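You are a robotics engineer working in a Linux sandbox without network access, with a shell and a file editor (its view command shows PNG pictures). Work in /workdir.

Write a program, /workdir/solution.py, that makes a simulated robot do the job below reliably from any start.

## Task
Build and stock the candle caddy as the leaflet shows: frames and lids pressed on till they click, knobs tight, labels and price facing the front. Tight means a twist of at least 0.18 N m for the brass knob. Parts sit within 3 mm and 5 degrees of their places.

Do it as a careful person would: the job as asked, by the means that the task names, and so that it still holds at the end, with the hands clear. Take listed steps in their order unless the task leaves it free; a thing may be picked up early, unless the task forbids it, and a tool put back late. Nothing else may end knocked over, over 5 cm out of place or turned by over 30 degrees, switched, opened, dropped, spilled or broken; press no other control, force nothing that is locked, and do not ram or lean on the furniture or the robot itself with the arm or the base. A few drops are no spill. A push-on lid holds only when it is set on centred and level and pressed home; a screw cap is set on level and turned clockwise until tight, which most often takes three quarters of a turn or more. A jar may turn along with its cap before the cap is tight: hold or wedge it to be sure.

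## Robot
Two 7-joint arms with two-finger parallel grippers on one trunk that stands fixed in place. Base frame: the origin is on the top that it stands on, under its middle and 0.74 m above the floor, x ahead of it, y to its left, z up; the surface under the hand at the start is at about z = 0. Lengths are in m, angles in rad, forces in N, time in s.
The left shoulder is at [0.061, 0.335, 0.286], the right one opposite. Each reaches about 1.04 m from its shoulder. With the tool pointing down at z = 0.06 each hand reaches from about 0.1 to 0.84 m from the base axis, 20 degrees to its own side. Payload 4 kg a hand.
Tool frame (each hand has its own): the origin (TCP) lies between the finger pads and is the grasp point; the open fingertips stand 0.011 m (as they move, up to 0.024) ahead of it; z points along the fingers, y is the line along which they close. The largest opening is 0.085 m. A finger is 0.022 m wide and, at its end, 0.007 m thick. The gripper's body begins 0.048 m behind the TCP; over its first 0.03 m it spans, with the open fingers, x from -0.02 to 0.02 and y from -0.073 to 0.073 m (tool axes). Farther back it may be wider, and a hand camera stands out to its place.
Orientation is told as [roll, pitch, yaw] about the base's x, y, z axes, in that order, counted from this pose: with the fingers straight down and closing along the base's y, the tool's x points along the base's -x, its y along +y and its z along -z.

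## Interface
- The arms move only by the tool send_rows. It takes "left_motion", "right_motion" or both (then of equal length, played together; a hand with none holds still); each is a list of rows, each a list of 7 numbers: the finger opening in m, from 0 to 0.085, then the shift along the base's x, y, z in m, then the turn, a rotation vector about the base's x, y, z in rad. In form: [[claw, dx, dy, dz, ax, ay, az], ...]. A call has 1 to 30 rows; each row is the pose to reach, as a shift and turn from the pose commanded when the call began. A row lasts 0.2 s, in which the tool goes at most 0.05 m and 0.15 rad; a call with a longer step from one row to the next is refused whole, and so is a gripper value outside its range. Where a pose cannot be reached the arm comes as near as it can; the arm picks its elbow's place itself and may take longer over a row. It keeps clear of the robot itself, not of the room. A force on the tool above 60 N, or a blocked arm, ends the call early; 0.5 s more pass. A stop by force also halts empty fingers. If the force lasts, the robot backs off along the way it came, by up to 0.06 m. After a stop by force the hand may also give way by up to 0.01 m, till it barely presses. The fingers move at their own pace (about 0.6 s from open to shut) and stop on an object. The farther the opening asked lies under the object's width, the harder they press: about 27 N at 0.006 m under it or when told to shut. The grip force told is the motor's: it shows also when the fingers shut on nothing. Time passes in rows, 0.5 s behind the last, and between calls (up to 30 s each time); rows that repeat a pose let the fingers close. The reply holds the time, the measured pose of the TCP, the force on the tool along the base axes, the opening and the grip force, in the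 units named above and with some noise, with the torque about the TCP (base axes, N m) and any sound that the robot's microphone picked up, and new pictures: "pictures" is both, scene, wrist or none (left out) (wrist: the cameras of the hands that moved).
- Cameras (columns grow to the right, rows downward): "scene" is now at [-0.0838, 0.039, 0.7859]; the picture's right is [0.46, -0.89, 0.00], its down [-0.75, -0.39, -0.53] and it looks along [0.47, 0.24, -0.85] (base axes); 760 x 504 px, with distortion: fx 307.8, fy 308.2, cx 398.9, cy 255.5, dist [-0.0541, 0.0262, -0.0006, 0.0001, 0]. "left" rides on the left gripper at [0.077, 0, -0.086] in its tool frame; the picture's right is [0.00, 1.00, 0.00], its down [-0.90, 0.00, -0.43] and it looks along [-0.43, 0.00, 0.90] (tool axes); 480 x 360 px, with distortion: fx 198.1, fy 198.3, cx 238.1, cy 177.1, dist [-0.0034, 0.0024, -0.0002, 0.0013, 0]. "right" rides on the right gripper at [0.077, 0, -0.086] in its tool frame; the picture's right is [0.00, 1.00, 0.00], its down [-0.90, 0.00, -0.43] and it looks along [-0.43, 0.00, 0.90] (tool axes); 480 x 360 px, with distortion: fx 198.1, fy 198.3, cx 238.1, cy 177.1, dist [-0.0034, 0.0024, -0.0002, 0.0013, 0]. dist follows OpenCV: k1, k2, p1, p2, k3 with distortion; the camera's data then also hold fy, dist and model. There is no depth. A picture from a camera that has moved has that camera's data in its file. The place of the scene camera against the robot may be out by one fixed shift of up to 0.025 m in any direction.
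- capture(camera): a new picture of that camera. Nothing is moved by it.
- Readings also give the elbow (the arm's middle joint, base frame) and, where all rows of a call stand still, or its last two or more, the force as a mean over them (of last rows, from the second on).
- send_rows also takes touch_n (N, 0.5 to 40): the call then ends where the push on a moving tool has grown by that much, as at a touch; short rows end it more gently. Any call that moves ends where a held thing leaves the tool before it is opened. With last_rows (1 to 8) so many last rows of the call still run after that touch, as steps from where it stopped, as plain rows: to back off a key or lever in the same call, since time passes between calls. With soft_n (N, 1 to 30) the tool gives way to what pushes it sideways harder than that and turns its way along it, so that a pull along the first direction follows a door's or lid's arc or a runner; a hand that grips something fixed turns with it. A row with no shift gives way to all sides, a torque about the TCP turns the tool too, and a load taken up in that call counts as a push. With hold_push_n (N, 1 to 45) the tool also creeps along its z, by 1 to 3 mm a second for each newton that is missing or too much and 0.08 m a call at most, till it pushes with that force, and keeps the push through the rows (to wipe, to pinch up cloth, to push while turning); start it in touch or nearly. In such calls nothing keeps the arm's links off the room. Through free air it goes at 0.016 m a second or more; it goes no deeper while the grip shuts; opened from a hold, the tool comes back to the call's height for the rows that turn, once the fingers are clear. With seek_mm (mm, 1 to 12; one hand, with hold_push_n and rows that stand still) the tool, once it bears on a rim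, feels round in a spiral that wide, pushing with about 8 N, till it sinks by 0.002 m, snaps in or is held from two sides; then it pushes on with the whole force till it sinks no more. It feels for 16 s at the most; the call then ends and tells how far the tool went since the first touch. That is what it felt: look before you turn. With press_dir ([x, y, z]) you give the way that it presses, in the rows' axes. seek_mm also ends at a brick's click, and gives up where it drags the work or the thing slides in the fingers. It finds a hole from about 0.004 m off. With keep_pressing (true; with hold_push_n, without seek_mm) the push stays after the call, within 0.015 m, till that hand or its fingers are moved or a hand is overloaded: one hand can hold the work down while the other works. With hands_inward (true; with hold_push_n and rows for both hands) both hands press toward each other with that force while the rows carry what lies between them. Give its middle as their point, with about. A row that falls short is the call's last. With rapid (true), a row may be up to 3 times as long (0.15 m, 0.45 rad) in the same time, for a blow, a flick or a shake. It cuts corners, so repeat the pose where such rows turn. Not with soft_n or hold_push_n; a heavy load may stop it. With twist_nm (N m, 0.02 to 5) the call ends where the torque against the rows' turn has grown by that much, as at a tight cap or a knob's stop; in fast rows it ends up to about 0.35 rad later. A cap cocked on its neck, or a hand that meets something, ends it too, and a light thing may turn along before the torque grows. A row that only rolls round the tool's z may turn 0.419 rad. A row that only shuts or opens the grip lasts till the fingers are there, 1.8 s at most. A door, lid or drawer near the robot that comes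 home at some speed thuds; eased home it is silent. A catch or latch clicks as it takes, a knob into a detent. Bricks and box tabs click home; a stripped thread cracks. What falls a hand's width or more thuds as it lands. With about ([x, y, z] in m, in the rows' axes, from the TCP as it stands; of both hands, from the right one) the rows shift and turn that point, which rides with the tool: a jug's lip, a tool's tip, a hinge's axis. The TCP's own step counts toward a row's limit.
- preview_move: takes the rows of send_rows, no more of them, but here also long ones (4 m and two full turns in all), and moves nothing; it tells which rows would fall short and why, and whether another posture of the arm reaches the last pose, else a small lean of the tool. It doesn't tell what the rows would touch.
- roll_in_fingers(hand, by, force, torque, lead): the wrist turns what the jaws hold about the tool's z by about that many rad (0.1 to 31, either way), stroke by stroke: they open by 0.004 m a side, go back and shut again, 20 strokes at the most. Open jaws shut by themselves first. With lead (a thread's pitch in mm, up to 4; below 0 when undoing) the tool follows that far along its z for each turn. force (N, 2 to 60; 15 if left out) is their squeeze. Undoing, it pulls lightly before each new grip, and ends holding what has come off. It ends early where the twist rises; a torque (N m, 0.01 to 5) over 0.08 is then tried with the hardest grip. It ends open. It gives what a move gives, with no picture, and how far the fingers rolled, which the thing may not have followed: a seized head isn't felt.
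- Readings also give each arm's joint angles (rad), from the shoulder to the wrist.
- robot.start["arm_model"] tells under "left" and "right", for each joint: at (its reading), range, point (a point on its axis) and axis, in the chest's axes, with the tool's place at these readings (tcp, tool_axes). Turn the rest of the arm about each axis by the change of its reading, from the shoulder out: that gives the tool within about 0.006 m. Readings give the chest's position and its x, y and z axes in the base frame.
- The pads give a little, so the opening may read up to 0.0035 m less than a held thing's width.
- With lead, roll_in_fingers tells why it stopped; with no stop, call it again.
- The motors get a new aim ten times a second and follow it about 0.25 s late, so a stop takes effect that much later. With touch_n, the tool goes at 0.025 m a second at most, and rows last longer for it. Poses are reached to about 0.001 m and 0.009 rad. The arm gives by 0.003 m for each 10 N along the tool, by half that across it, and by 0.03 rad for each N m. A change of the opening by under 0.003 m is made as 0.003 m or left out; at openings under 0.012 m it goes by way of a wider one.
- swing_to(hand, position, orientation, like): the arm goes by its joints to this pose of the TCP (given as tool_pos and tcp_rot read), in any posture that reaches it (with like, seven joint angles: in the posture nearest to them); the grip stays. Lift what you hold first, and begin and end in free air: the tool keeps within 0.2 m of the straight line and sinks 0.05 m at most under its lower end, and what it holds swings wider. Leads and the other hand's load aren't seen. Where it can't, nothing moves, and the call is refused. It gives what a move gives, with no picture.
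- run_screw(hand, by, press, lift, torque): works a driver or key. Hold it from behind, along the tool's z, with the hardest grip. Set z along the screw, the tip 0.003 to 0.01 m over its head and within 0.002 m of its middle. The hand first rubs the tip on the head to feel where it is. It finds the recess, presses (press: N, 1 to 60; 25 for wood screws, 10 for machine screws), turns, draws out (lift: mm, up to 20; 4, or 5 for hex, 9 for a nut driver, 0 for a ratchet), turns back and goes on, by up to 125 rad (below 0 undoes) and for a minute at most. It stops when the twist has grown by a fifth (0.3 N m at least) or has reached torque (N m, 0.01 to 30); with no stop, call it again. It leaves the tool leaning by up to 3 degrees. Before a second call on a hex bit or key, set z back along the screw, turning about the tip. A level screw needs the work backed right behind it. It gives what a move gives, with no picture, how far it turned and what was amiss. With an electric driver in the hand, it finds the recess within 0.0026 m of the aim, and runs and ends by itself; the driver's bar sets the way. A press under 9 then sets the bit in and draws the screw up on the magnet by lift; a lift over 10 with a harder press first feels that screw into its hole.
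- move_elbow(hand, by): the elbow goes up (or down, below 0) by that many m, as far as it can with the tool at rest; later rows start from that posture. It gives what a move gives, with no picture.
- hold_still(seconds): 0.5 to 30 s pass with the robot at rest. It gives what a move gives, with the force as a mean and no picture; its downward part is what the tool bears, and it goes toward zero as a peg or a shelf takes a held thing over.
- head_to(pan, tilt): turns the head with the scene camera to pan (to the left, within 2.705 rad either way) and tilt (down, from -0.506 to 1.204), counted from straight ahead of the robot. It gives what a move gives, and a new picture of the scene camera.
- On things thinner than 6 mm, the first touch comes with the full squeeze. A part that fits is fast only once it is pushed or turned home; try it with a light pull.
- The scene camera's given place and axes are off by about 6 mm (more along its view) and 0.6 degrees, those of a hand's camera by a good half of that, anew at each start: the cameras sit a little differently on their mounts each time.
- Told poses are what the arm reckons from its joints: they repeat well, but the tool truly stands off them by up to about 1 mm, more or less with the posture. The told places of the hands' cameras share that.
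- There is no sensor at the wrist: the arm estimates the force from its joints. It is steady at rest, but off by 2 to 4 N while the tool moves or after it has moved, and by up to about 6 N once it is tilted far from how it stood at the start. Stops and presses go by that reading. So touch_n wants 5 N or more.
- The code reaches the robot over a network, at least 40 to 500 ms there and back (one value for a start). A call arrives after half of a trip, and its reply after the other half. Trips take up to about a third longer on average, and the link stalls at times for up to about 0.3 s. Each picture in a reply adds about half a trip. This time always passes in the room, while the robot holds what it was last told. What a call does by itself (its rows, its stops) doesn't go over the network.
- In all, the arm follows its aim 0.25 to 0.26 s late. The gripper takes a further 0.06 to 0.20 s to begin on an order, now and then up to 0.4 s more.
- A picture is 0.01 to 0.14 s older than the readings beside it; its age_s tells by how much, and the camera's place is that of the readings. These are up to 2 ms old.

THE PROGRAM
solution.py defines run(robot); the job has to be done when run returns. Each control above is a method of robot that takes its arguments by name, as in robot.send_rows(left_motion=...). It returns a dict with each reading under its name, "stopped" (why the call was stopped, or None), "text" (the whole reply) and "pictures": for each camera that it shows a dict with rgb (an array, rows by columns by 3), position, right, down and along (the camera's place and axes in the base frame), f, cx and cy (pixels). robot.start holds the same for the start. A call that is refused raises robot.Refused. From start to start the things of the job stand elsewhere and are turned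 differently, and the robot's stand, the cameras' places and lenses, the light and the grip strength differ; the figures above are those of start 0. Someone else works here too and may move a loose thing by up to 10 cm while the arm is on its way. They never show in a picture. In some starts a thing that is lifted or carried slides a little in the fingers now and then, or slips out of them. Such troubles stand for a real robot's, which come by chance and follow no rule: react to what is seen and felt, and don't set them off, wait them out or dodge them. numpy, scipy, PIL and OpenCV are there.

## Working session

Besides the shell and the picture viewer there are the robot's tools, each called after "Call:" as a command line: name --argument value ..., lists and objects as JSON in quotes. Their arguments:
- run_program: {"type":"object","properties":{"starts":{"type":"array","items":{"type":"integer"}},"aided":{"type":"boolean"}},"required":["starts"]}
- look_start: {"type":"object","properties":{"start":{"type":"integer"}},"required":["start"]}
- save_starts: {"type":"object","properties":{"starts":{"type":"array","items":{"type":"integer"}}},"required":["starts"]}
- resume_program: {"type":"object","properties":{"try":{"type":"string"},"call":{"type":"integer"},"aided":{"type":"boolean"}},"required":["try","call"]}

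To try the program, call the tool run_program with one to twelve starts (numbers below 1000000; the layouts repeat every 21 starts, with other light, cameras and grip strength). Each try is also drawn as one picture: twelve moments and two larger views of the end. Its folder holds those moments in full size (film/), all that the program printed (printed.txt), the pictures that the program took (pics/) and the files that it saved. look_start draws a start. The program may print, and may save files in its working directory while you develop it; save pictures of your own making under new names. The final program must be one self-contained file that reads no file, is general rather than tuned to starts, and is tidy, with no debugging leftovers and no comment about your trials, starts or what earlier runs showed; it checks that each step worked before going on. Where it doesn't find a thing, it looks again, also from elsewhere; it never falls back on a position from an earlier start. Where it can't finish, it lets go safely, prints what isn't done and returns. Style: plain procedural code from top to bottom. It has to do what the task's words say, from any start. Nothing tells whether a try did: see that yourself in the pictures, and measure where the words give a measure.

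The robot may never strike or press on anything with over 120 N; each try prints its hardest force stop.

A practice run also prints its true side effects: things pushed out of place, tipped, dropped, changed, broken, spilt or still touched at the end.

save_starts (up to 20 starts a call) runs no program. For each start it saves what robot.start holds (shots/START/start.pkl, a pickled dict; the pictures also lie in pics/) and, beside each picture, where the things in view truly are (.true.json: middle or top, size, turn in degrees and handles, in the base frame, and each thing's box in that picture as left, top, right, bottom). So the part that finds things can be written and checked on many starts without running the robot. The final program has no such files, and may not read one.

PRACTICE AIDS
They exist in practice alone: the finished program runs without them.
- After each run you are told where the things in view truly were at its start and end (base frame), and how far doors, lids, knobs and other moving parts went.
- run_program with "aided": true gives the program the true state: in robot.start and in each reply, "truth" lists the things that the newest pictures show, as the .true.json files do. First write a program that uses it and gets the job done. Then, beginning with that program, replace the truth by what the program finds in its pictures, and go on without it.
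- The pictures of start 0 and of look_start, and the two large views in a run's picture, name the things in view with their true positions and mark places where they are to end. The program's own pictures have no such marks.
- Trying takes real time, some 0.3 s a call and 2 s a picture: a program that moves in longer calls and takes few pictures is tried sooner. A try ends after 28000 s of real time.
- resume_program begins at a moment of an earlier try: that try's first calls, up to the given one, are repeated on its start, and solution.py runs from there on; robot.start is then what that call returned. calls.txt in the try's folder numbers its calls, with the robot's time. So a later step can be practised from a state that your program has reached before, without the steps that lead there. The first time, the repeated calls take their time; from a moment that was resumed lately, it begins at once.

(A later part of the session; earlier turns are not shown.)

```bash
cd /workdir && cat src/45_pose* src/50_find* src/55_look*
```

```text
def nudge(change):
    return frame(change[:3], turn(*change[3:]))


def solve(residuals, change, spread, scale, worth=60):
    """Robust least squares for a small change, whose parts are expected within their spread.

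    Neighbouring edges err alike, so all residuals together count as worth independent ones."""
    for _ in range(4):
        misfit = residuals(change)
        slopes = np.column_stack([(residuals(change + step) - misfit) / 1e-5 for step in 1e-5 * np.eye(len(change))])
        weights = min(1, worth / len(misfit)) / (scale ** 2 + misfit ** 2) / (1 + (misfit / (3 * scale)) ** 2)
        change = change - np.linalg.solve((slopes.T * weights) @ slopes + np.diag(spread ** -2.0),
                                          (slopes.T * weights) @ misfit + change / spread ** 2)
    return change


def surroundings(view, thing):
    """What may hide a thing in a view, or lie behind it."""
    near = [other for other in state["things"] if other is not thing and (
        in_picture(view, project(view, apply(other["pose"], SURFACES[other["kind"]][::20])), -20).any())]
    return [(hand_solids(view["gap"]), view["tool"])] + [(SHAPES[other["kind"]], other["pose"]) for other in near]


def fit(view, thing, guess, spread, pivot=None):
    """Moves a guess of a thing's pose onto the edges in a view, by about spread along and round the pivot's axes.

    Returns the pose, the share of the expected edges that are there, and their number."""
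    pivot = guess if pivot is None else pivot
    rest, others = inverse(pivot) @ guess, surroundings(view, thing)
    change = np.zeros(6)
    for reach in (5, 3, 2):
        edges = expected_edges(view, SHAPES[thing["kind"]], pivot @ nudge(change) @ rest, others)
        edges = edges and find_edges(view, edges, reach)
        if edges is None or edges["found"].sum() < 8:
            return guess, 0.0, 0
        change = solve(lambda c: misses(view, edges, pivot @ nudge(c) @ rest, SWELL)[edges["found"]],
                       change, np.array(spread), reach / 6)
    pose = pivot @ nudge(change) @ rest
    agree = edges["found"] & (np.abs(misses(view, edges, pose, SWELL)) < 0.8)
    return pose, agree.mean(), agree.sum()


def take_view(hand):
    """A picture from a hand's camera at rest, with the table's colour as white."""
    call("hold_still", seconds=0.5)
    picture = call("capture", camera=hand)["pictures"][hand]
    u, _, v = np.linalg.svd(np.column_stack([picture[axis] for axis in ("right", "down", "along")]))
    told = frame(picture["position"], u @ v)
    view = {"rgb": np.array(picture["rgb"], np.float32), "told": told, "camera": told @ state["mount"][hand],
            "tool": tool(hand), "gap": float(reading(hand, "finger_gap")), "dist": np.array(picture["dist"], float),
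            "lens": np.array([[picture["f"], 0, picture["cx"]], [0, picture["fy"], picture["cy"]], [0, 0, 1]], float)}
    return whiten(view)


def whiten(view):
    rows, columns = view["rgb"].shape[:2]
    pixels = np.stack(np.meshgrid(np.arange(0, columns, 6), np.arange(0, rows, 6)), -1).reshape(-1, 2)
    rays, eye = rays_of(view, pixels), view["camera"][:3, 3]
    x, y, _ = (eye - rays * eye[2] / np.minimum(rays[:, 2:], -1e-3)).T
    table = (x > 0.05) & (x < 0.6) & (y > -0.3) & (y < 0.78)
    colours = view["rgb"][pixels[:, 1], pixels[:, 0]][table | (table.mean() < 0.15)]
    brightness = colours.sum(1)
    return dict(view, rgb=view["rgb"] / np.median(colours[brightness >= np.percentile(brightness, 78)], axis=0))

# ---------------------------------------------------------------- finding things on the table

# Mean and spread of log brightness, log red/green and log green/blue, with the table as white.
TINTS = {"table": ((-0.15, 0.0, 0.01), (0.25, 0.03, 0.05)), "floor": ((-0.2, 0.03, 0.15), (0.2, 0.03, 0.05)),
         "iron": ((-1.35, 0.07, 0.1), (0.35, 0.05, 0.08)), "brown": ((-0.95, 0.22, 0.18), (0.35, 0.07, 0.09)),
         "green": ((-0.95, -0.1, 0.13), (0.35, 0.06, 0.09)), "oak": ((-0.4, 0.19, 0.33), (0.2, 0.045, 0.06)),
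         "brass": ((-0.6, 0.23, 0.85), (0.35, 0.08, 0.25)), "wax": ((-0.42, 0.09, 0.18), (0.15, 0.025, 0.035))}
# How each kind looks from above: at which height, its half length and width (or radius), and its tints.
FOOTPRINTS = {"base": (0.011, (0.148, 0.05), ("iron",)), "tier": (0.003, (0.156, 0.029), ("iron",)),
              "bar": (0.012, (0.163, 0.011), ("brown",)), "rack": (0.028, (0.073, 0.06), ("oak",)),
              "stand": (0.015, (0.04, 0.02), ("oak",)), "lid": (0.015, (0.0245,), ("oak",)),
              "knob": (0.014, (0.013,), ("brass",)), "candle": (0.045, (0.0235,), ("brown", "green", "wax"))}
LEAST_SCORE = {"base": 0.55, "tier": 0.55, "bar": 0.45, "rack": 0.45, "stand": 0.45, "lid": 0.6, "knob": 0.4,
               "candle": 0.45}
CELL = 0.004
GRID = np.stack(np.meshgrid(np.arange(0.0, 0.74, CELL), np.arange(-0.42, 0.86, CELL)), -1)


def tints_in(view):
    """For each pixel the odds of each tint, and whether the gripper leaves it free."""
    if "tints" not in view:
        rgb = cv2.GaussianBlur(view["rgb"], (0, 0), 0.6) + 0.02
        features = np.log(np.stack([rgb.mean(2), rgb[..., 0] / rgb[..., 1], rgb[..., 1] / rgb[..., 2]], -1))
        odds = {name: (1 + (((features - mean) / spread) ** 2).sum(2) / 6) ** -4.5 / np.prod(spread)
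                for name, (mean, spread) in TINTS.items()}
        total = sum(odds.values()) + 1
        view["tints"] = {name: (odd / total).astype(np.float32) for name, odd in odds.items()}
        rows, columns = rgb.shape[:2]
        pixels = np.stack(np.meshgrid(np.arange(2, columns, 4), np.arange(2, rows, 4)), -1)
        free = np.isinf(cast(view, [(hand_solids(view["gap"]), view["tool"])], pixels)[1])
        view["free"] = cv2.resize(cv2.erode(free.astype(np.float32), np.ones((3, 3))), (columns, rows))
    return view["tints"], view["free"]


def share_at(views, tints, points):
    """The share of the tints at a 2-d array of points, as the views have it together, and how well each is seen."""
    total, weights = 0, 0
    for view in views:
        odds, free = tints_in(view)
        pixels, eye = project(view, points), view["camera"][:3, 3]
        weight = (sample(free, pixels) > 0.9) * in_picture(view, pixels, 2) * (
            eye[2] / np.linalg.norm(points - eye, axis=2)) ** 4
        total, weights = total + weight * sample(sum(odds[tint] for tint in tints), pixels), weights + weight
    return (total / (weights + 1e-6)).astype(np.float32), weights


def sightings(views, kind):
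    """Poses at which the views show the footprint of a kind, each with a score, the best first."""
    height, half, tints = FOOTPRINTS[kind]
    share, weights = share_at(views, tints, np.dstack([GRID, np.full(GRID.shape[:2], height)]))
    size = int((np.hypot.reduce(half) + 0.02) / CELL)
    x, y = np.meshgrid(*[CELL * np.arange(-size, size + 1)] * 2)
    yaws = np.arange(0, PI, 0.008 / half[0]) if len(half) == 2 else [0.0]
    scores = []
    for yaw in yaws:
        along, across = x * np.cos(yaw) + y * np.sin(yaw), y * np.cos(yaw) - x * np.sin(yaw)
        beyond = np.maximum(abs(along) - half[0], abs(across) - half[1]) if len(half) == 2 else np.hypot(x, y) - half
        inside, band = np.clip(0.3 - beyond / CELL, 0, 1), (beyond > 0.004) & (beyond < 0.016)
        scores.append(cv2.filter2D(share, -1, inside / inside.sum() - band / band.sum(), borderType=cv2.BORDER_CONSTANT))
    score, turned = np.max(scores, 0) * (weights > 0.02), np.argmax(scores, 0)
    peaks = np.argwhere((score > 0.15) & (score == cv2.dilate(score, np.ones((9, 9)))))
    found = [(score[i, j], upright(*GRID[i, j], 0, yaws[turned[i, j]])) for i, j in peaks]
    return sorted(found, key=lambda sighting: -sighting[0])


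def mean_share(views, tints, pose, x, y, z):
    """The share of the tints in a box, given by its ranges in a thing's frame."""
    points = np.stack(np.meshgrid(*(np.linspace(*span, 5) for span in (x, y, z))), -1).reshape(5, -1, 3)
    share, weights = share_at(views, tints, apply(pose, points))
    return (share * weights).sum() / (weights.sum() + 1e-6)


def family(kind):
    return kind.split()[-1]


def identify(views, name, pose):
    """The kind of a sighting, and its pose with the base's sign holder to the front."""
    if name == "candle":
        green, brown = (mean_share(views, (tint,), pose, (-0.018, 0.018), (-0.018, 0.018), (0.005, 0.05))
                        for tint in ("green", "brown"))
        return ("green candle" if green > 0.6 * brown else "brown candle"), pose
    if name == "base":
        pose = max((pose @ frame((0, shift, 0), turn(z=flip)) for flip in (0, PI) for shift in (-0.004, 0, 0.004)),
                   key=lambda p: mean_share(views, ("iron",), p, (-0.025, 0.025), (-0.062, -0.056), (0.01, 0.016))
                   - mean_share(views, ("iron",), p, (-0.025, 0.025), (0.056, 0.062), (0.01, 0.016))
                   - abs(apart(p, pose)))
    return name, pose


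def taken(pose, things):
    """Whether one of the things stands at a place."""
    return any(nearest([bounds_of(SURFACES[thing["kind"]])],
                       apply(inverse(thing["pose"]), [(*pose[:2, 3], 0.01)])) < 0.008 for thing in things)


def spot(views, kind, known):
    """The sightings of a kind that none of the known things explains, the best first."""
    poses = []
    for score, pose in sightings(views, family(kind)):
        if score > LEAST_SCORE[family(kind)] and not taken(pose, known):
            seen, pose = identify(views, family(kind), pose)
            if seen == kind:
                poses.append(pose)
    return poses

# ---------------------------------------------------------------- looking at things

ON_TABLE = {"base": 1, "tier": 1, "bar": 1, "rack": 1, "lid": 5, "stand": 1, "knob": 2,
            "green candle": 2, "brown candle": 3}
IN_HOLDERS = {"rack": [("frame", (x, 0, 0.006)) for x in (-0.045, 0.045)], "stand": [("sign", (0, 0, 0.006))]}
FIXED = 1e-5
STANDING = (0.008, 0.008, FIXED, FIXED, FIXED, 0.1)
LEAST_AGREEMENT = 0.55


def home_in(view, thing, spread, pivot=None):
    """Fits a thing to a view, if need be from several first guesses. Returns its pose, or None if it isn't there."""
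    pivot = thing["pose"] if pivot is None else pivot
    steps = [step for step in CORNERS[:, None] * np.array(spread[:3]) * [[0.5], [1.2]] for step in step]
    steps += [sign * step for step in np.diag(spread[:3]) for sign in (-1.7, -0.8, 0.8, 1.7)]
    guesses = [np.zeros(3)]
    for step in sorted(steps, key=np.linalg.norm):
        if np.linalg.norm(guesses - step, axis=1).min() > 0.003:
            guesses.append(step)
    best = (thing["pose"], 0.0, 0)
    for step in guesses:
        start = pivot @ frame(step)
        result = fit(view, thing, start @ inverse(pivot) @ thing["pose"], spread, start)
        best = max(best, result, key=lambda r: r[1] * min(r[2], 30))
        if best[1] > 0.75 and best[2] >= 15:
            break
    return best[0] if best[1] > LEAST_AGREEMENT and best[2] >= 10 else None


def sight(view, thing, spread=STANDING, pivot=None):
    """Corrects a thing's pose by a view; a thing that isn't there counts as lost."""
    pose = home_in(view, thing, spread, pivot)
    if pose is None:
        root = thing
        while root["support"]:
            root = root["support"]
        root["lost"] = True
        raise Mishap(f"the {thing['kind']} is not where it was")
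    put(thing, pose)


def viewpoints(hand, at, away, leans):
    """Clear tool poses, all round, from which a hand's camera sees a point."""
    target = np.array([0.077, 0, -0.086]) + away * np.array([-np.sin(0.35), 0, np.cos(0.35)])
    solids, points = moving_solids(hand, state["load"]), obstacles(state["load"] and state["load"]["thing"])
    poses = [pointing(at, heading, lean) @ frame(-target) for lean in leans for heading in around(16)]
    return [pose for pose in poses if posture(hand, pose) is not None and clearance(solids, pose, points) > 0.025]


def overviews(hand):
    """Takes views of the whole table, ring by ring, and yields all views so far after each ring."""
    views = []
    for radius, bearings in ((0.42, (1.1, 0.5, -0.1, -0.7, -1.25)), (0.27, (-1.0, -0.3, 0.4, 1.1)),
                             (0.54, (0.8, 0.2, -0.4, -1.0))):
        for bearing in bearings:
            bearing = bearing if hand == "left" else 0.7 - bearing / 2
            at = state["shoulder"][hand][:2] + radius * np.array([np.cos(bearing), np.sin(bearing)])
            travel(hand, pointing((*at, 0.4), bearing, -0.12))
            views.append(take_view(hand))
        yield views


def survey():
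    """Finds all parts, and notes what else the hands have to keep clear of."""
    for views in overviews("left"):
        found = []
        for kind, count in ON_TABLE.items():
            found += [{"kind": kind, "pose": pose, "support": None} for pose in spot(views, kind, found)[:count]]
        if len(found) == sum(ON_TABLE.values()):
            break
    else:
        raise Mishap("some parts are not to be seen")
    state["things"] = found + [{"kind": kind, "pose": holder["pose"] @ frame(at), "support": holder}
                               for holder in found for kind, at in IN_HOLDERS.get(holder["kind"], [])]
    fence_off()


def fence_off():
    """Notes where there is surely table, and the leaflet, which leans back behind the parts beside the left arm."""
    points = np.vstack([apply(thing["pose"], SURFACES[thing["kind"]]) for thing in state["things"]])
    state["table"] = cv2.convexHull(points[:, :2].astype(np.float32))
    foot = points[points[:, 1] > 0.42, 0].min(initial=0.3) - 0.005
    leaflet = [(foot - 0.16 * share, y, 0.26 * share) for share in np.linspace(0, 1, 30) for y in np.arange(0.39, 0.86, 0.01)]
    state["fixtures"] = np.vstack([state["fixtures"], leaflet])


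def calibrate(hand, base):
    """Finds how a camera truly sits on its hand, from views of the base taken all round."""
    poses = viewpoints(hand, apply(base["pose"], (0, 0, 0.025)), 0.23, (0, -0.4, 0.4))
    chosen = poses[:1]
    while 0 < len(chosen) < 7:
        chosen.append(max(poses, key=lambda pose: min(np.linalg.norm((pose - other)[:3, :3] * (1, 1, 3))
                                                      for other in chosen)))
    views = []
    for pose in sorted(chosen, key=lambda pose: posture(hand, pose)[6]):
        travel(hand, pose)
        views.append(take_view(hand))
    places = [home_in(view, base, (0.008, 0.008, 0.004, 0.01, 0.01, 0.1)) for view in views]
    change, agreement = np.zeros(12), [0]
    for reach in (2, 5, 3, 2) if sum(place is not None for place in places) >= 3 else ():
        edges = [(view, find_edges(view, expected_edges(view, SHAPES["base"], place, surroundings(view, base)), reach))
                 for view, place in zip(views, places) if place is not None]

        def misfits(c):
            return [misses(view, some, base["pose"] @ nudge(c[6:]), SWELL, view["told"] @ nudge(c[:6]))[some["found"]]
                    for view, some in edges]

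        for scale in (4, 1):
            change = solve(lambda c: np.concatenate(misfits(c)), change,
                           np.r_[[0.004] * 3, [0.008] * 3, 0.01, 0.01, FIXED, FIXED, FIXED, 0.1], scale * reach / 6, 400)
        agreement = [np.mean(np.abs(misfit) < 0.8) for misfit in misfits(change)]
        views = [dict(view, camera=view["told"] @ nudge(change[:6])) for view in views]
        places = [base["pose"] @ nudge(change[6:])] * len(views)
    if min(agreement) < 0.6:
        base["lost"] = True
        raise Mishap(f"the {hand} camera's views of the base do not agree")
    state["mount"][hand] = nudge(change[:6])
    put(base, places[0])


def search(hand, thing):
    """Finds a thing again that has been moved or dropped: first from close by, then from all over the table."""
    known = [other for other in state["things"] if not rests_on(other, thing)]

    def closer_views():
        views = []
        for side in (0, 2.1, -2.1):
            poses = viewpoints(hand, (*thing["pose"][:2, 3], 0), 0.42, (0, -0.3))
            if poses:
                travel(hand, min(poses, key=lambda pose: abs(wrap(heading_of(pose) - heading_of(tool(hand)) - side))))
                views.append(take_view(hand))
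                yield views
        yield from overviews(hand)

    for views in closer_views():
        poses = spot(views, thing["kind"], known)
        if poses:
            flips = (0, PI) if thing["kind"] in ("stand", "rack") else (0,)
            put(thing, min((poses[0] @ frame(axes=turn(z=flip)) for flip in flips),
                           key=lambda pose: np.linalg.norm(turn_between(pose, thing["pose"]))))
            thing["lost"] = False
            return
    raise Mishap(f"the {thing['kind']} is nowhere to be seen")


def colours_at(view, thing, points, normals):
    """The colours at a 2-d array of points on a thing, and how squarely the view shows each."""
    world, eye = apply(thing["pose"], points), view["camera"][:3, 3]
    pixels = project(view, world)
    depth = cast(view, [(SHAPES[thing["kind"]], thing["pose"])] + surroundings(view, thing), pixels)[1]
    shown = in_picture(view, pixels, 2) & (depth > np.linalg.norm(world - eye, axis=2) - 0.003)
    facing = (unit(eye - world) * (normals @ thing["pose"][:3, :3].T)).sum(2)
    return sample(view["rgb"], pixels) + 0.02, np.clip(facing - 0.15, 0, 1) * shown


def read_label(views, candle):
    """Turns a candle's pose so that its label faces -y. Returns whether the leaf on the label was measured."""
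    angles, heights = np.meshgrid(around(180), np.linspace(0.035, 0.049, 8))
    normals = np.dstack([np.sin(angles), -np.cos(angles), np.zeros_like(angles)])
    strips = [colours_at(view, candle, 0.0235 * normals + heights[..., None] * (0, 0, 1), normals) for view in views]
    lightness = sum(np.clip((colours.mean(2) - 0.4) / 0.08, -1, 1) * np.minimum(weights, 0.1)
                    for colours, weights in strips).mean(0)
    off = np.abs(wrap(angles[0][:, None] - angles[0]))
    middle = np.argmax((lightness * np.clip(4 * (0.92 - off), 0, 1)).sum(1))
    colours, weights = strips[-1]
    redness = np.log(colours[..., 0] / colours[..., 1]).mean(0)
    direction, measured = angles[0, middle], False
    for _ in range(3):
        off = wrap(angles[0] - direction)
        leaf, flanks = np.abs(off) < 0.4, (np.abs(np.abs(off) - 0.53) < 0.13) & (weights.min(0) > 0)
        if not flanks.any() or weights[:, np.abs(off) < 0.3].min() <= 0 or np.median(colours[:, flanks]) < 0.4:
            break
        excess = np.maximum(redness - np.median(redness[flanks]) - 0.04, 0) * leaf
        measured = excess.max() > 0.08
        if measured:
            direction += (excess * off).sum() / excess.sum()
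    candle["pose"] = candle["pose"] @ frame(axes=turn(z=direction))
    return measured


def read_price(views, sign):
    """Turns the sign's pose so that its slate face is at -y. Returns whether a face was seen."""
    x, z = np.meshgrid(np.linspace(-0.025, 0.025, 15), np.linspace(0.016, 0.03, 6))
    for side in SIDES:
        normals = np.dstack([0 * x, side + 0 * x, 0 * x])
        colours, weights = colours_at(views[-1], sign, np.dstack([x, 0.002 * side + 0 * x, z]), normals)
        if (weights > 0.1).mean() > 0.5:
            red, _, blue = np.median(colours[weights > 0.1], axis=0)
            if (red / blue < 1.35) != (side < 0):
                sign["pose"] = sign["pose"] @ frame(axes=turn(z=PI))
            return True
    return False


def find_front(hand, thing):
    """Looks at a candle or the sign from its likeliest front till that is known. Returns whether it is."""
    read = read_price if thing["kind"] == "sign" else read_label
    poses, views = viewpoints(hand, apply(thing["pose"], (0, 0, 0.035)), 0.21, (0.2, -0.1, -0.4)), []
    while poses and len(views) < 5:
        pose = min(poses, key=lambda pose: abs(wrap(heading_of(pose) - yaw_of(thing["pose"]) + PI / 2))
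                   - 0.6 * (pose[:2, 2] @ -pose[:2, 0]))
        poses = [other for other in poses if abs(wrap(heading_of(other) - heading_of(pose))) > 0.3]
        travel(hand, pose)
        views.append(take_view(hand))
        sight(views[-1], thing)
        if read(views, thing):
            return True
    return False
```

```bash
cd /workdir && cat src/60_plan* src/70_handle* src/80_steps* src/90_run*
```

```text
# ---------------------------------------------------------------- choosing hand and grip

# How a kind of part is handled:
#   spots       points between the pads, the best first; lowest: the height down to which the fingers reach
#   width       between the pads; heading: the camera's side; leans: of the hand, the best first
#   directions  in how many the grip can be turned round the part; even: whether the part fits in each of them
#   lift        from this far above, the part is looked at and taken; hover: the same for its seat
#   entry       this far above its seat the part first meets it; depth: once below this, it is in
Handling = namedtuple("Handling", "spots lowest width heading leans directions even lift hover entry depth")
LEANS = (0, -0.2, 0.2, -0.4, 0.4, -0.6, 0.6)
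HANDLING = {
    "candle": Handling([(0, 0, 0.046)], 0.031, 0.047, -PI / 2, LEANS, 24, False, 0.06, 0.04, 0.008, 0.002),
    "lid": Handling([(0, 0, 0.012)], 0.0045, 0.0485, 0, LEANS[:5], 16, True, 0.07, 0.035, 0.006, 0.0034),
    "frame": Handling([(0, 0, 0.2)], 0.186, 0.016, 0, LEANS[:5], 2, True, 0.085, 0.05, 0.024, 0.012),
    "tier": Handling([(0, 0, 0.023)], 0.006, 0.0595, 0, LEANS[:5], 2, True, 0.08, 0.16, 0.135, 0.01),
    "bar": Handling([(x, 0, 0.009) for x in (0.05, 0.085, -0.11, 0.12)], 0.002, 0.022, 0, LEANS, 2, True,
                    0.08, 0.06, 0.028, 0.008),
    "knob": Handling([(0, 0, 0.012)], 0.0045, 0.0255, 0, LEANS[:1], 16, True, 0.07, 0.04, 0.012, 0.0085),
    "sign": Handling([(0, -0.004, 0.021)], 0.0125, 0.06, -PI / 2, (0.3, 0.2, 0.4, 0.55), 1, False,
                     0.07, 0.045, 0.01, 0.005),
    "stand": Handling([(0, 0, 0.011)], 0.005, 0.04, 0, LEANS[:5], 2, False, 0.07, 0.05, 0.002, 0.003)}
SPARE = 0.016                          # the fingers open this much wider than what they take


def handling_of(thing):
    return HANDLING[family(thing["kind"])]


def grip_pose(how, point, direction, lean):
    """The tool's pose in the frame of the part that it holds."""
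    past = (point[2] - how.lowest - 0.011 * abs(np.sin(lean))) / np.cos(lean)
    return (frame(axes=turn(z=direction)) @ pointing(point, how.heading, lean)
            @ frame((0, 0, past - tip_of(how.width))))


def strain(hand, pose, lift, solids, points):
    """How awkward it is for a hand to come down to a pose from lift above it; infinite if it can't."""
    low, high = (posture(hand, above(pose, height)) for height in (0, lift))
    if low is None or high is None:
        return np.inf
    room = min(clearance(solids, above(pose, height), points) for height in (0, lift / 2, lift))
    folds = np.array([low[3], high[3]])
    return (np.inf if room < 0.0005 else 0) + 120 * max(0, 0.01 - room) + 2 * max(0, abs(low[6]) - 2.3) \
        + 4 * np.maximum(0, np.maximum(0.75 - folds, folds - 2.35)).max()


def plan(thing, goal):
    """The easiest way to bring a thing to goal: hand, grip, the turn it gets there, and the effort. Or None."""
    how, points = handling_of(thing), obstacles(thing)
    solids, directions = hand_solids(how.width + SPARE), around(how.directions)
    round_about = [points[np.linalg.norm(points[:, :2] - pose[:2, 3], axis=1) < 0.32] for pose in (thing["pose"], goal)]
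    whim = np.random.default_rng(state["mishaps"])     # after mishaps, other ways get their turn
    best = {"effort": np.inf}
    for hand in HANDS:
        for (rank, point), lean in product(enumerate(how.spots), how.leans):
            effort = rank + 2 * abs(lean - how.leans[0]) + 0.8 * (hand in state["parked"]) + 0.4 * (hand == "right")
            luck = whim.uniform(0, 0.3 * state["mishaps"], len(directions))
            if effort >= best["effort"]:
                continue
            grips = [grip_pose(how, point, direction, lean) for direction in directions]
            take, leave = (np.array([strain(hand, pose @ grip, lift, solids, some) for grip in grips])
                           for pose, lift, some in zip((thing["pose"], goal), (how.lift, how.hover), round_about))
            if family(thing["kind"]) == "candle":
                take += np.minimum(np.abs(wrap(directions)), 1) ** 2 * 1.5     # keep the label in view
            first, second = (np.array([(0 if angles is None else angles[6]) for angles in (
                posture(hand, pose @ grip) for grip in grips)]) for pose in (thing["pose"], goal))
            take += luck + 0.15 * np.abs(first - reading(hand, "joint angles")[6])
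            totals = effort + take[:, None] + leave + 0.1 * np.abs(first[:, None] - second)
            totals[~(how.even | np.eye(len(grips), dtype=bool))] = np.inf
            i, j = np.unravel_index(totals.argmin(), totals.shape)
            if totals[i, j] < best["effort"] and route(
                    hand, above(thing["pose"] @ grips[i], how.lift), above(goal @ grips[j], how.hover),
                    {"thing": thing, "held": inverse(grips[i]), "width": how.width}):
                best = {"effort": totals[i, j], "hand": hand, "grip": grips[i], "spin": grips[j] @ inverse(grips[i])}
    return best if "hand" in best else None


def free_places(thing):
    """Free poses for a thing on the table, those in easiest reach of both arms first."""
    points, box = obstacles(thing), [bounds_of(SURFACES[thing["kind"]])]
    places = [place for place in GRID[::10, ::10].reshape(-1, 2)
              if cv2.pointPolygonTest(state["table"], tuple(place.tolist()), True) > 0.03]
    for place in sorted(places, key=lambda at: sum((np.linalg.norm(at - shoulder[:2]) - 0.45) ** 2
                                                   for shoulder in state["shoulder"].values())):
        for yaw in around(8):
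            pose = upright(*place, 0, yaw)
            if clearance(box, pose, points) > 0.045:
                yield pose


def stopover(mover, thing, goal):
    """A place to which mover can be taken so that thing, which is it or stands in it, can go on to goal."""
    start, best = mover["pose"], (np.inf, None)
    for count, place in enumerate(free_places(mover)):
        first = plan(mover, place)
        if first:
            put(mover, place)
            second = plan(thing, goal)
            put(mover, start)
            if second and first["effort"] + second["effort"] < best[0]:
                best = (first["effort"] + second["effort"], place)
        if count >= (16 if best[1] is not None else 80):
            break
    if best[1] is None:
        raise Mishap(f"no hand can bring the {thing['kind']} to its place")
    return best[1]

# ---------------------------------------------------------------- taking and setting down

NEARBY = (0.002, 0.002, FIXED, FIXED, FIXED, 0.01)
IN_FINGERS = (0.0007, 0.0005, 0.005, 0.015, 0.04, 0.01)     # a load slides down, or swings between the pads
PROBES = [(0, 0, 0)] * 2 + [(r * np.cos(a), r * np.sin(a), 0) for r in (0.0012, 0.0022) for a in around(4) + 350 * r]


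def place_of(support, seat):
    return support["pose"] @ seat if support else seat


def fetch(thing, goal):
    """Takes a thing up with a grip in which it can be set down at goal."""
    how, hand = handling_of(thing), None
    opening = min(OPEN, how.width + SPARE)
    for looks in range(4):
        way = plan(thing, goal)
        if way is None or looks == 3:
            raise Mishap(f"the {thing['kind']} cannot be taken as it stands")
        grasp = thing["pose"] @ way["grip"]
        if hand == way["hand"] and np.linalg.norm(turn_between(tool(hand), grasp)) < 0.45:
            break
        hand = way["hand"]
        travel(hand, above(grasp, how.lift), opening)
        view = take_view(hand)
        sight(view, thing)
        for other in state["things"]:
            if other is not thing and not other["support"] and apart(other["pose"], thing["pose"]) < 0.11:
                pose = home_in(view, other, STANDING)
                put(other, other["pose"] if pose is None else pose)
    if lower(hand, grasp, touch_n=TOUCH) and distance(tool(hand), grasp) > 0.003:
        rise(hand, above(grasp, how.lift)[2, 3] - tool(hand)[2, 3])
        raise Mishap(f"something is in the way at the {thing['kind']}")
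    settle(hand, grasp)
    width = set_gap(hand, max(0, how.width - 0.012))
    pose = home_in(take_view(hand), thing, NEARBY) if abs(width - how.width) < 0.003 else None
    if pose is None:
        set_gap(hand, opening)
        rise(hand, how.lift)
        raise Mishap(f"the fingers have missed the {thing['kind']}")
    state["load"] = {"thing": thing, "hand": hand, "held": inverse(tool(hand)) @ pose, "width": width, "tries": 0,
                     "spin": way["spin"], "from": (thing["support"], inverse(place_of(thing["support"], np.eye(4))) @ pose)}
    thing["support"] = None
    rise(hand, how.lift)


def check_load(view):
    """Measures how the load sits in the fingers now."""
    load = state["load"]
    thing, here = load["thing"], view["tool"]
    pose = home_in(view, thing, IN_FINGERS, pointing(here[:3, 3], heading_of(here)))
    if pose is None:
        raise Mishap(f"the {thing['kind']} has shifted in the fingers")
    put(thing, pose)
    if family(thing["kind"]) == "candle":
        if not read_label([view], thing):
            thing["pose"] = pose
    load["held"] = inverse(here) @ thing["pose"]


def set_down(support, seat):
    """Lowers the load into its seat on a support, or onto the table, and keeps hold of it."""
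    load = state["load"]
    hand, how, seat = load["hand"], handling_of(load["thing"]), seat @ load["spin"]
    travel(hand, above(place_of(support, seat) @ inverse(load["held"]), how.hover))
    for probe in PROBES:
        view = take_view(hand)
        check_load(view)
        if support:
            sight(view, support, NEARBY, place_of(support, seat))
        goal = place_of(support, seat @ frame(probe)) @ inverse(load["held"])
        over = above(goal, how.entry + 0.004)
        if not lower(hand, over, touch_n=TOUCH):
            settle(hand, over, load["held"][:3, 3])
            glide(hand, above(state["aim"][hand], -how.entry - 0.01), 0.02, touch_n=TOUCH)
        if tool(hand)[2, 3] - goal[2, 3] < how.depth:
            return seat
        rise(hand, goal[2, 3] + how.hover - tool(hand)[2, 3])
    raise Mishap(f"the {load['thing']['kind']} does not go into its place")


def let_go(support, seat):
    """Opens the fingers on a load that stands in its seat, and takes the hand up."""
    load, state["load"] = state["load"], None
    thing, how = load["thing"], handling_of(load["thing"])
    put(thing, place_of(support, seat))
    thing["support"] = support
    set_gap(load["hand"], min(OPEN, how.width + SPARE))
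    rise(load["hand"], how.lift)


def put_back():
    """Returns the load to where it was taken from."""
    support, seat = state["load"]["from"]
    state["load"]["spin"] = np.eye(4)
    let_go(support, set_down(support, seat))


def recover():
    """Sorts out what a mishap has left: a load that is gone or will not go in, and things that are lost."""
    load = state["load"]
    if load and not holding():
        state["load"], thing = None, load["thing"]
        put(thing, upright(*thing["pose"][:2, 3], 0, yaw_of(thing["pose"])))
        thing["lost"] = True
    for thing in state["things"]:
        if thing.get("lost"):
            search(state["load"]["hand"] if state["load"] else "left", thing)
    if state["load"]:
        load["tries"] += 1
        if load["tries"] > 1:
            put_back()


def persist(action, *arguments):
    """Does something, and begins it anew after a mishap."""
    for state["mishaps"] in range(8):
        try:
            recover()
            return action(*arguments)
        except Mishap as mishap:
            print(f"Trying again: {mishap}")
            last = mishap
    raise last

# ---------------------------------------------------------------- the steps of the leaflet

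# Name, kind of part, what it goes on, and where on that.
STEPS = [("left lower candle", "brown candle", "base", (-0.085, 0, 0.0117)),
         ("middle lower candle", "green candle", "base", (0, 0, 0.0117)),
         ("right lower candle", "brown candle", "base", (0.085, 0, 0.0117)),
         ("left lower lid", "lid", "left lower candle", (0, 0, 0.0565)),
         ("middle lower lid", "lid", "middle lower candle", (0, 0, 0.0565)),
         ("right lower lid", "lid", "right lower candle", (0, 0, 0.0565)),
         ("left frame", "frame", "base", (-POST_X, 0, 0.012)),
         ("right frame", "frame", "base", (POST_X, 0, 0.012)),
         ("upper tier", "tier", "base", (0, 0, 0.1277)),
         ("left upper candle", "green candle", "upper tier", (-0.05, 0, 0.003)),
         ("right upper candle", "brown candle", "upper tier", (0.05, 0, 0.003)),
         ("left upper lid", "lid", "left upper candle", (0, 0, 0.0565)),
         ("right upper lid", "lid", "right upper candle", (0, 0, 0.0565)),
         ("handle bar", "bar", "base", (0, 0, 0.2345)),
         ("left knob", "knob", "left frame", (0, 0, 0.2385)),
         ("right knob", "knob", "right frame", (0, 0, 0.2385)),
         ("price sign", "sign", "base", (0, -0.0576, 0.008))]


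def press_home(hand, forces):
    """Pushes straight down, harder and harder, till a click has been heard. Returns whether it was."""
    for force in forces:
        if "snap" not in state["heard"]:
            follow(hand, [state["aim"][hand]] * 10, hold_push_n=force, press_dir=[0, 0, -1])
    return "snap" in state["heard"]


def press_lid(hand, lid):
    """Presses on the middle of a lid with the shut fingertips."""
    axes = state["aim"][hand][:3, :3]
    edge = np.array([-0.011 * np.sign(axes[2, 0].round(1)), 0, tip_of(0)])
    set_gap(hand, 0)
    lower(hand, frame(apply(lid["pose"], (0, 0, 0.022)) - axes @ edge, axes), touch_n=TOUCH)
    clicked = press_home(hand, (24, 36))
    rise(hand, 0.05)
    return clicked


def screw_on(hand, goal):
    """Runs a knob down its stud till it is tight; goal is the tool's pose on the tight knob."""
    load, state["load"] = state["load"], None
    tight = 0
    for _ in range(8):
        glide(hand, above(goal, max(0, tool(hand)[2, 3] - goal[2, 3])))
        stopped = call("roll_in_fingers", hand=hand, by=1 if tight else 16, force=20, lead=1.0,
                       torque=0.32 if tight else 0.25)["stopped"]
        state["aim"][hand], state["gap"][hand] = tool(hand), float(reading(hand, "finger_gap"))
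        goal = frame(goal[:3, 3], tool(hand)[:3, :3])
        if tight:
            break
        tight = "twist" in str(stopped) and tool(hand)[2, 3] < goal[2, 3] + 0.002
    state["load"] = load
    return tight


def carry(thing, place):
    """Takes a thing to another place on the table."""
    if not state["load"]:
        fetch(thing, place)
    let_go(None, set_down(None, place))


def take_up(thing, goal):
    """Gets a part into a hand that can set it at goal, if need be by way of another place on the table."""
    if thing["kind"] == "sign" or family(thing["kind"]) == "candle":
        if not thing.get("front"):
            thing["front"] = find_front("left", thing)
    if plan(thing, goal) is None:
        mover = thing["support"] if thing["kind"] == "sign" and thing["support"] else thing
        if mover is not thing:
            mover.setdefault("home", mover["pose"])
        carry(mover, stopover(mover, thing, goal))
    fetch(thing, goal)


def install(thing, support, seat):
    """Brings a part to its seat, makes it fast there and looks whether it sits right."""
    kind = family(thing["kind"])
    if state["load"] and state["load"]["thing"] is not thing:
        put_back()
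    if not state["load"]:
        take_up(thing, support["pose"] @ seat)
    hand, state["heard"] = state["load"]["hand"], ""
    seat = set_down(support, seat)
    goal = support["pose"] @ seat
    if kind == "frame" and not press_home(hand, (24, 36)):
        rise(hand, HANDLING["frame"].hover)
        raise Mishap("the frame does not click")
    tight = kind != "knob" or screw_on(hand, frame(goal[:3, 3] + (0, 0, 0.028), tool(hand)[:3, :3]))
    let_go(support, seat)
    view = take_view(hand)
    pose = home_in(view, thing, NEARBY)
    if kind in ("frame", "knob") and tight:
        return
    thing["support"] = None
    if pose is None:
        thing["lost"] = True
        raise Mishap(f"the {kind} has not stayed in its place")
    put(thing, pose)
    if kind == "candle" and not (read_label([view], thing) or find_front(hand, thing)):
        raise Mishap("the candle's label is not to be seen")
    if not tight or apart(thing["pose"], goal) > 0.003 or abs(turn_between(thing["pose"], goal)[2]) > 0.05:
        raise Mishap(f"the {kind} does not sit right")
    if kind == "lid" and not press_lid(hand, thing):
        raise Mishap("the lid does not click")
    thing["support"] = support


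def easiest(kind, goal, used):
    """The unused part of a kind that is easiest to bring to goal."""
    spare = [thing for thing in state["things"] if thing["kind"] == kind and not any(thing is part for part in used)]
    return spare[0] if len(spare) == 1 else min(
        spare, key=lambda thing: (plan(thing, goal) or {"effort": np.inf})["effort"] + 3 * apart(thing["pose"], goal))


def begin(robot):
    """Notes what is known before the robot has looked round."""
    start = robot.start
    state.update(robot=robot, readings=dict(start), things=[], load=None, heard="", parked=set(), mishaps=0)
    state["shoulder"] = {hand: np.array([0.06, side * 0.33, 0.286]) for hand, side in zip(HANDS, (1, -1))}
    state["aim"] = {hand: tool(hand) for hand in HANDS}
    state["gap"] = {hand: OPEN for hand in HANDS}
    state["mount"] = {hand: np.eye(4) for hand in HANDS}
    state["fixtures"] = surface_points([disc(x, y, (0, 0.36), 0.05, "unknown") for x, y, _ in state["shoulder"].values()]
                                       + [disc(-0.03, 0, (0, 0.7), 0.06, "unknown")], 0.015)


def withdraw():
    """Sets down whatever is still held, and takes both hands clear."""
    load = state["load"]
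    for last_resort in (False, True):
        try:
            if state["load"] and holding():
                if last_resort:
                    glide(load["hand"], above(tool(load["hand"]), -load["thing"]["pose"][2, 3] - 0.01), touch_n=TOUCH)
                    let_go(None, load["thing"]["pose"])
                else:
                    put_back()
        except Mishap as mishap:
            print(f"While letting go: {mishap}")
    state["load"] = None
    for hand in HANDS:
        try:
            park(hand)
        except Mishap as mishap:
            print(f"While taking the {hand} hand clear: {mishap}")


def run(robot):
    begin(robot)
    done = {}
    try:
        persist(survey)
        done["base"] = next(thing for thing in state["things"] if thing["kind"] == "base")
        for hand in HANDS[::-1]:
            persist(calibrate, hand, done["base"])
        for name, kind, support, at in STEPS:
            part = easiest(kind, done[support]["pose"] @ frame(at), done.values())
            persist(install, part, done[support], frame(at))
            done[name] = part
        for thing in state["things"]:
            if "home" in thing:
                persist(carry, thing, thing["home"])
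        print("The caddy is built and stocked.")
    except Mishap as mishap:
        print(f"Stopped: {mishap}. Not done: {', '.join(step[0] for step in STEPS if step[0] not in done) or 'tidying up'}.")
    withdraw()
```

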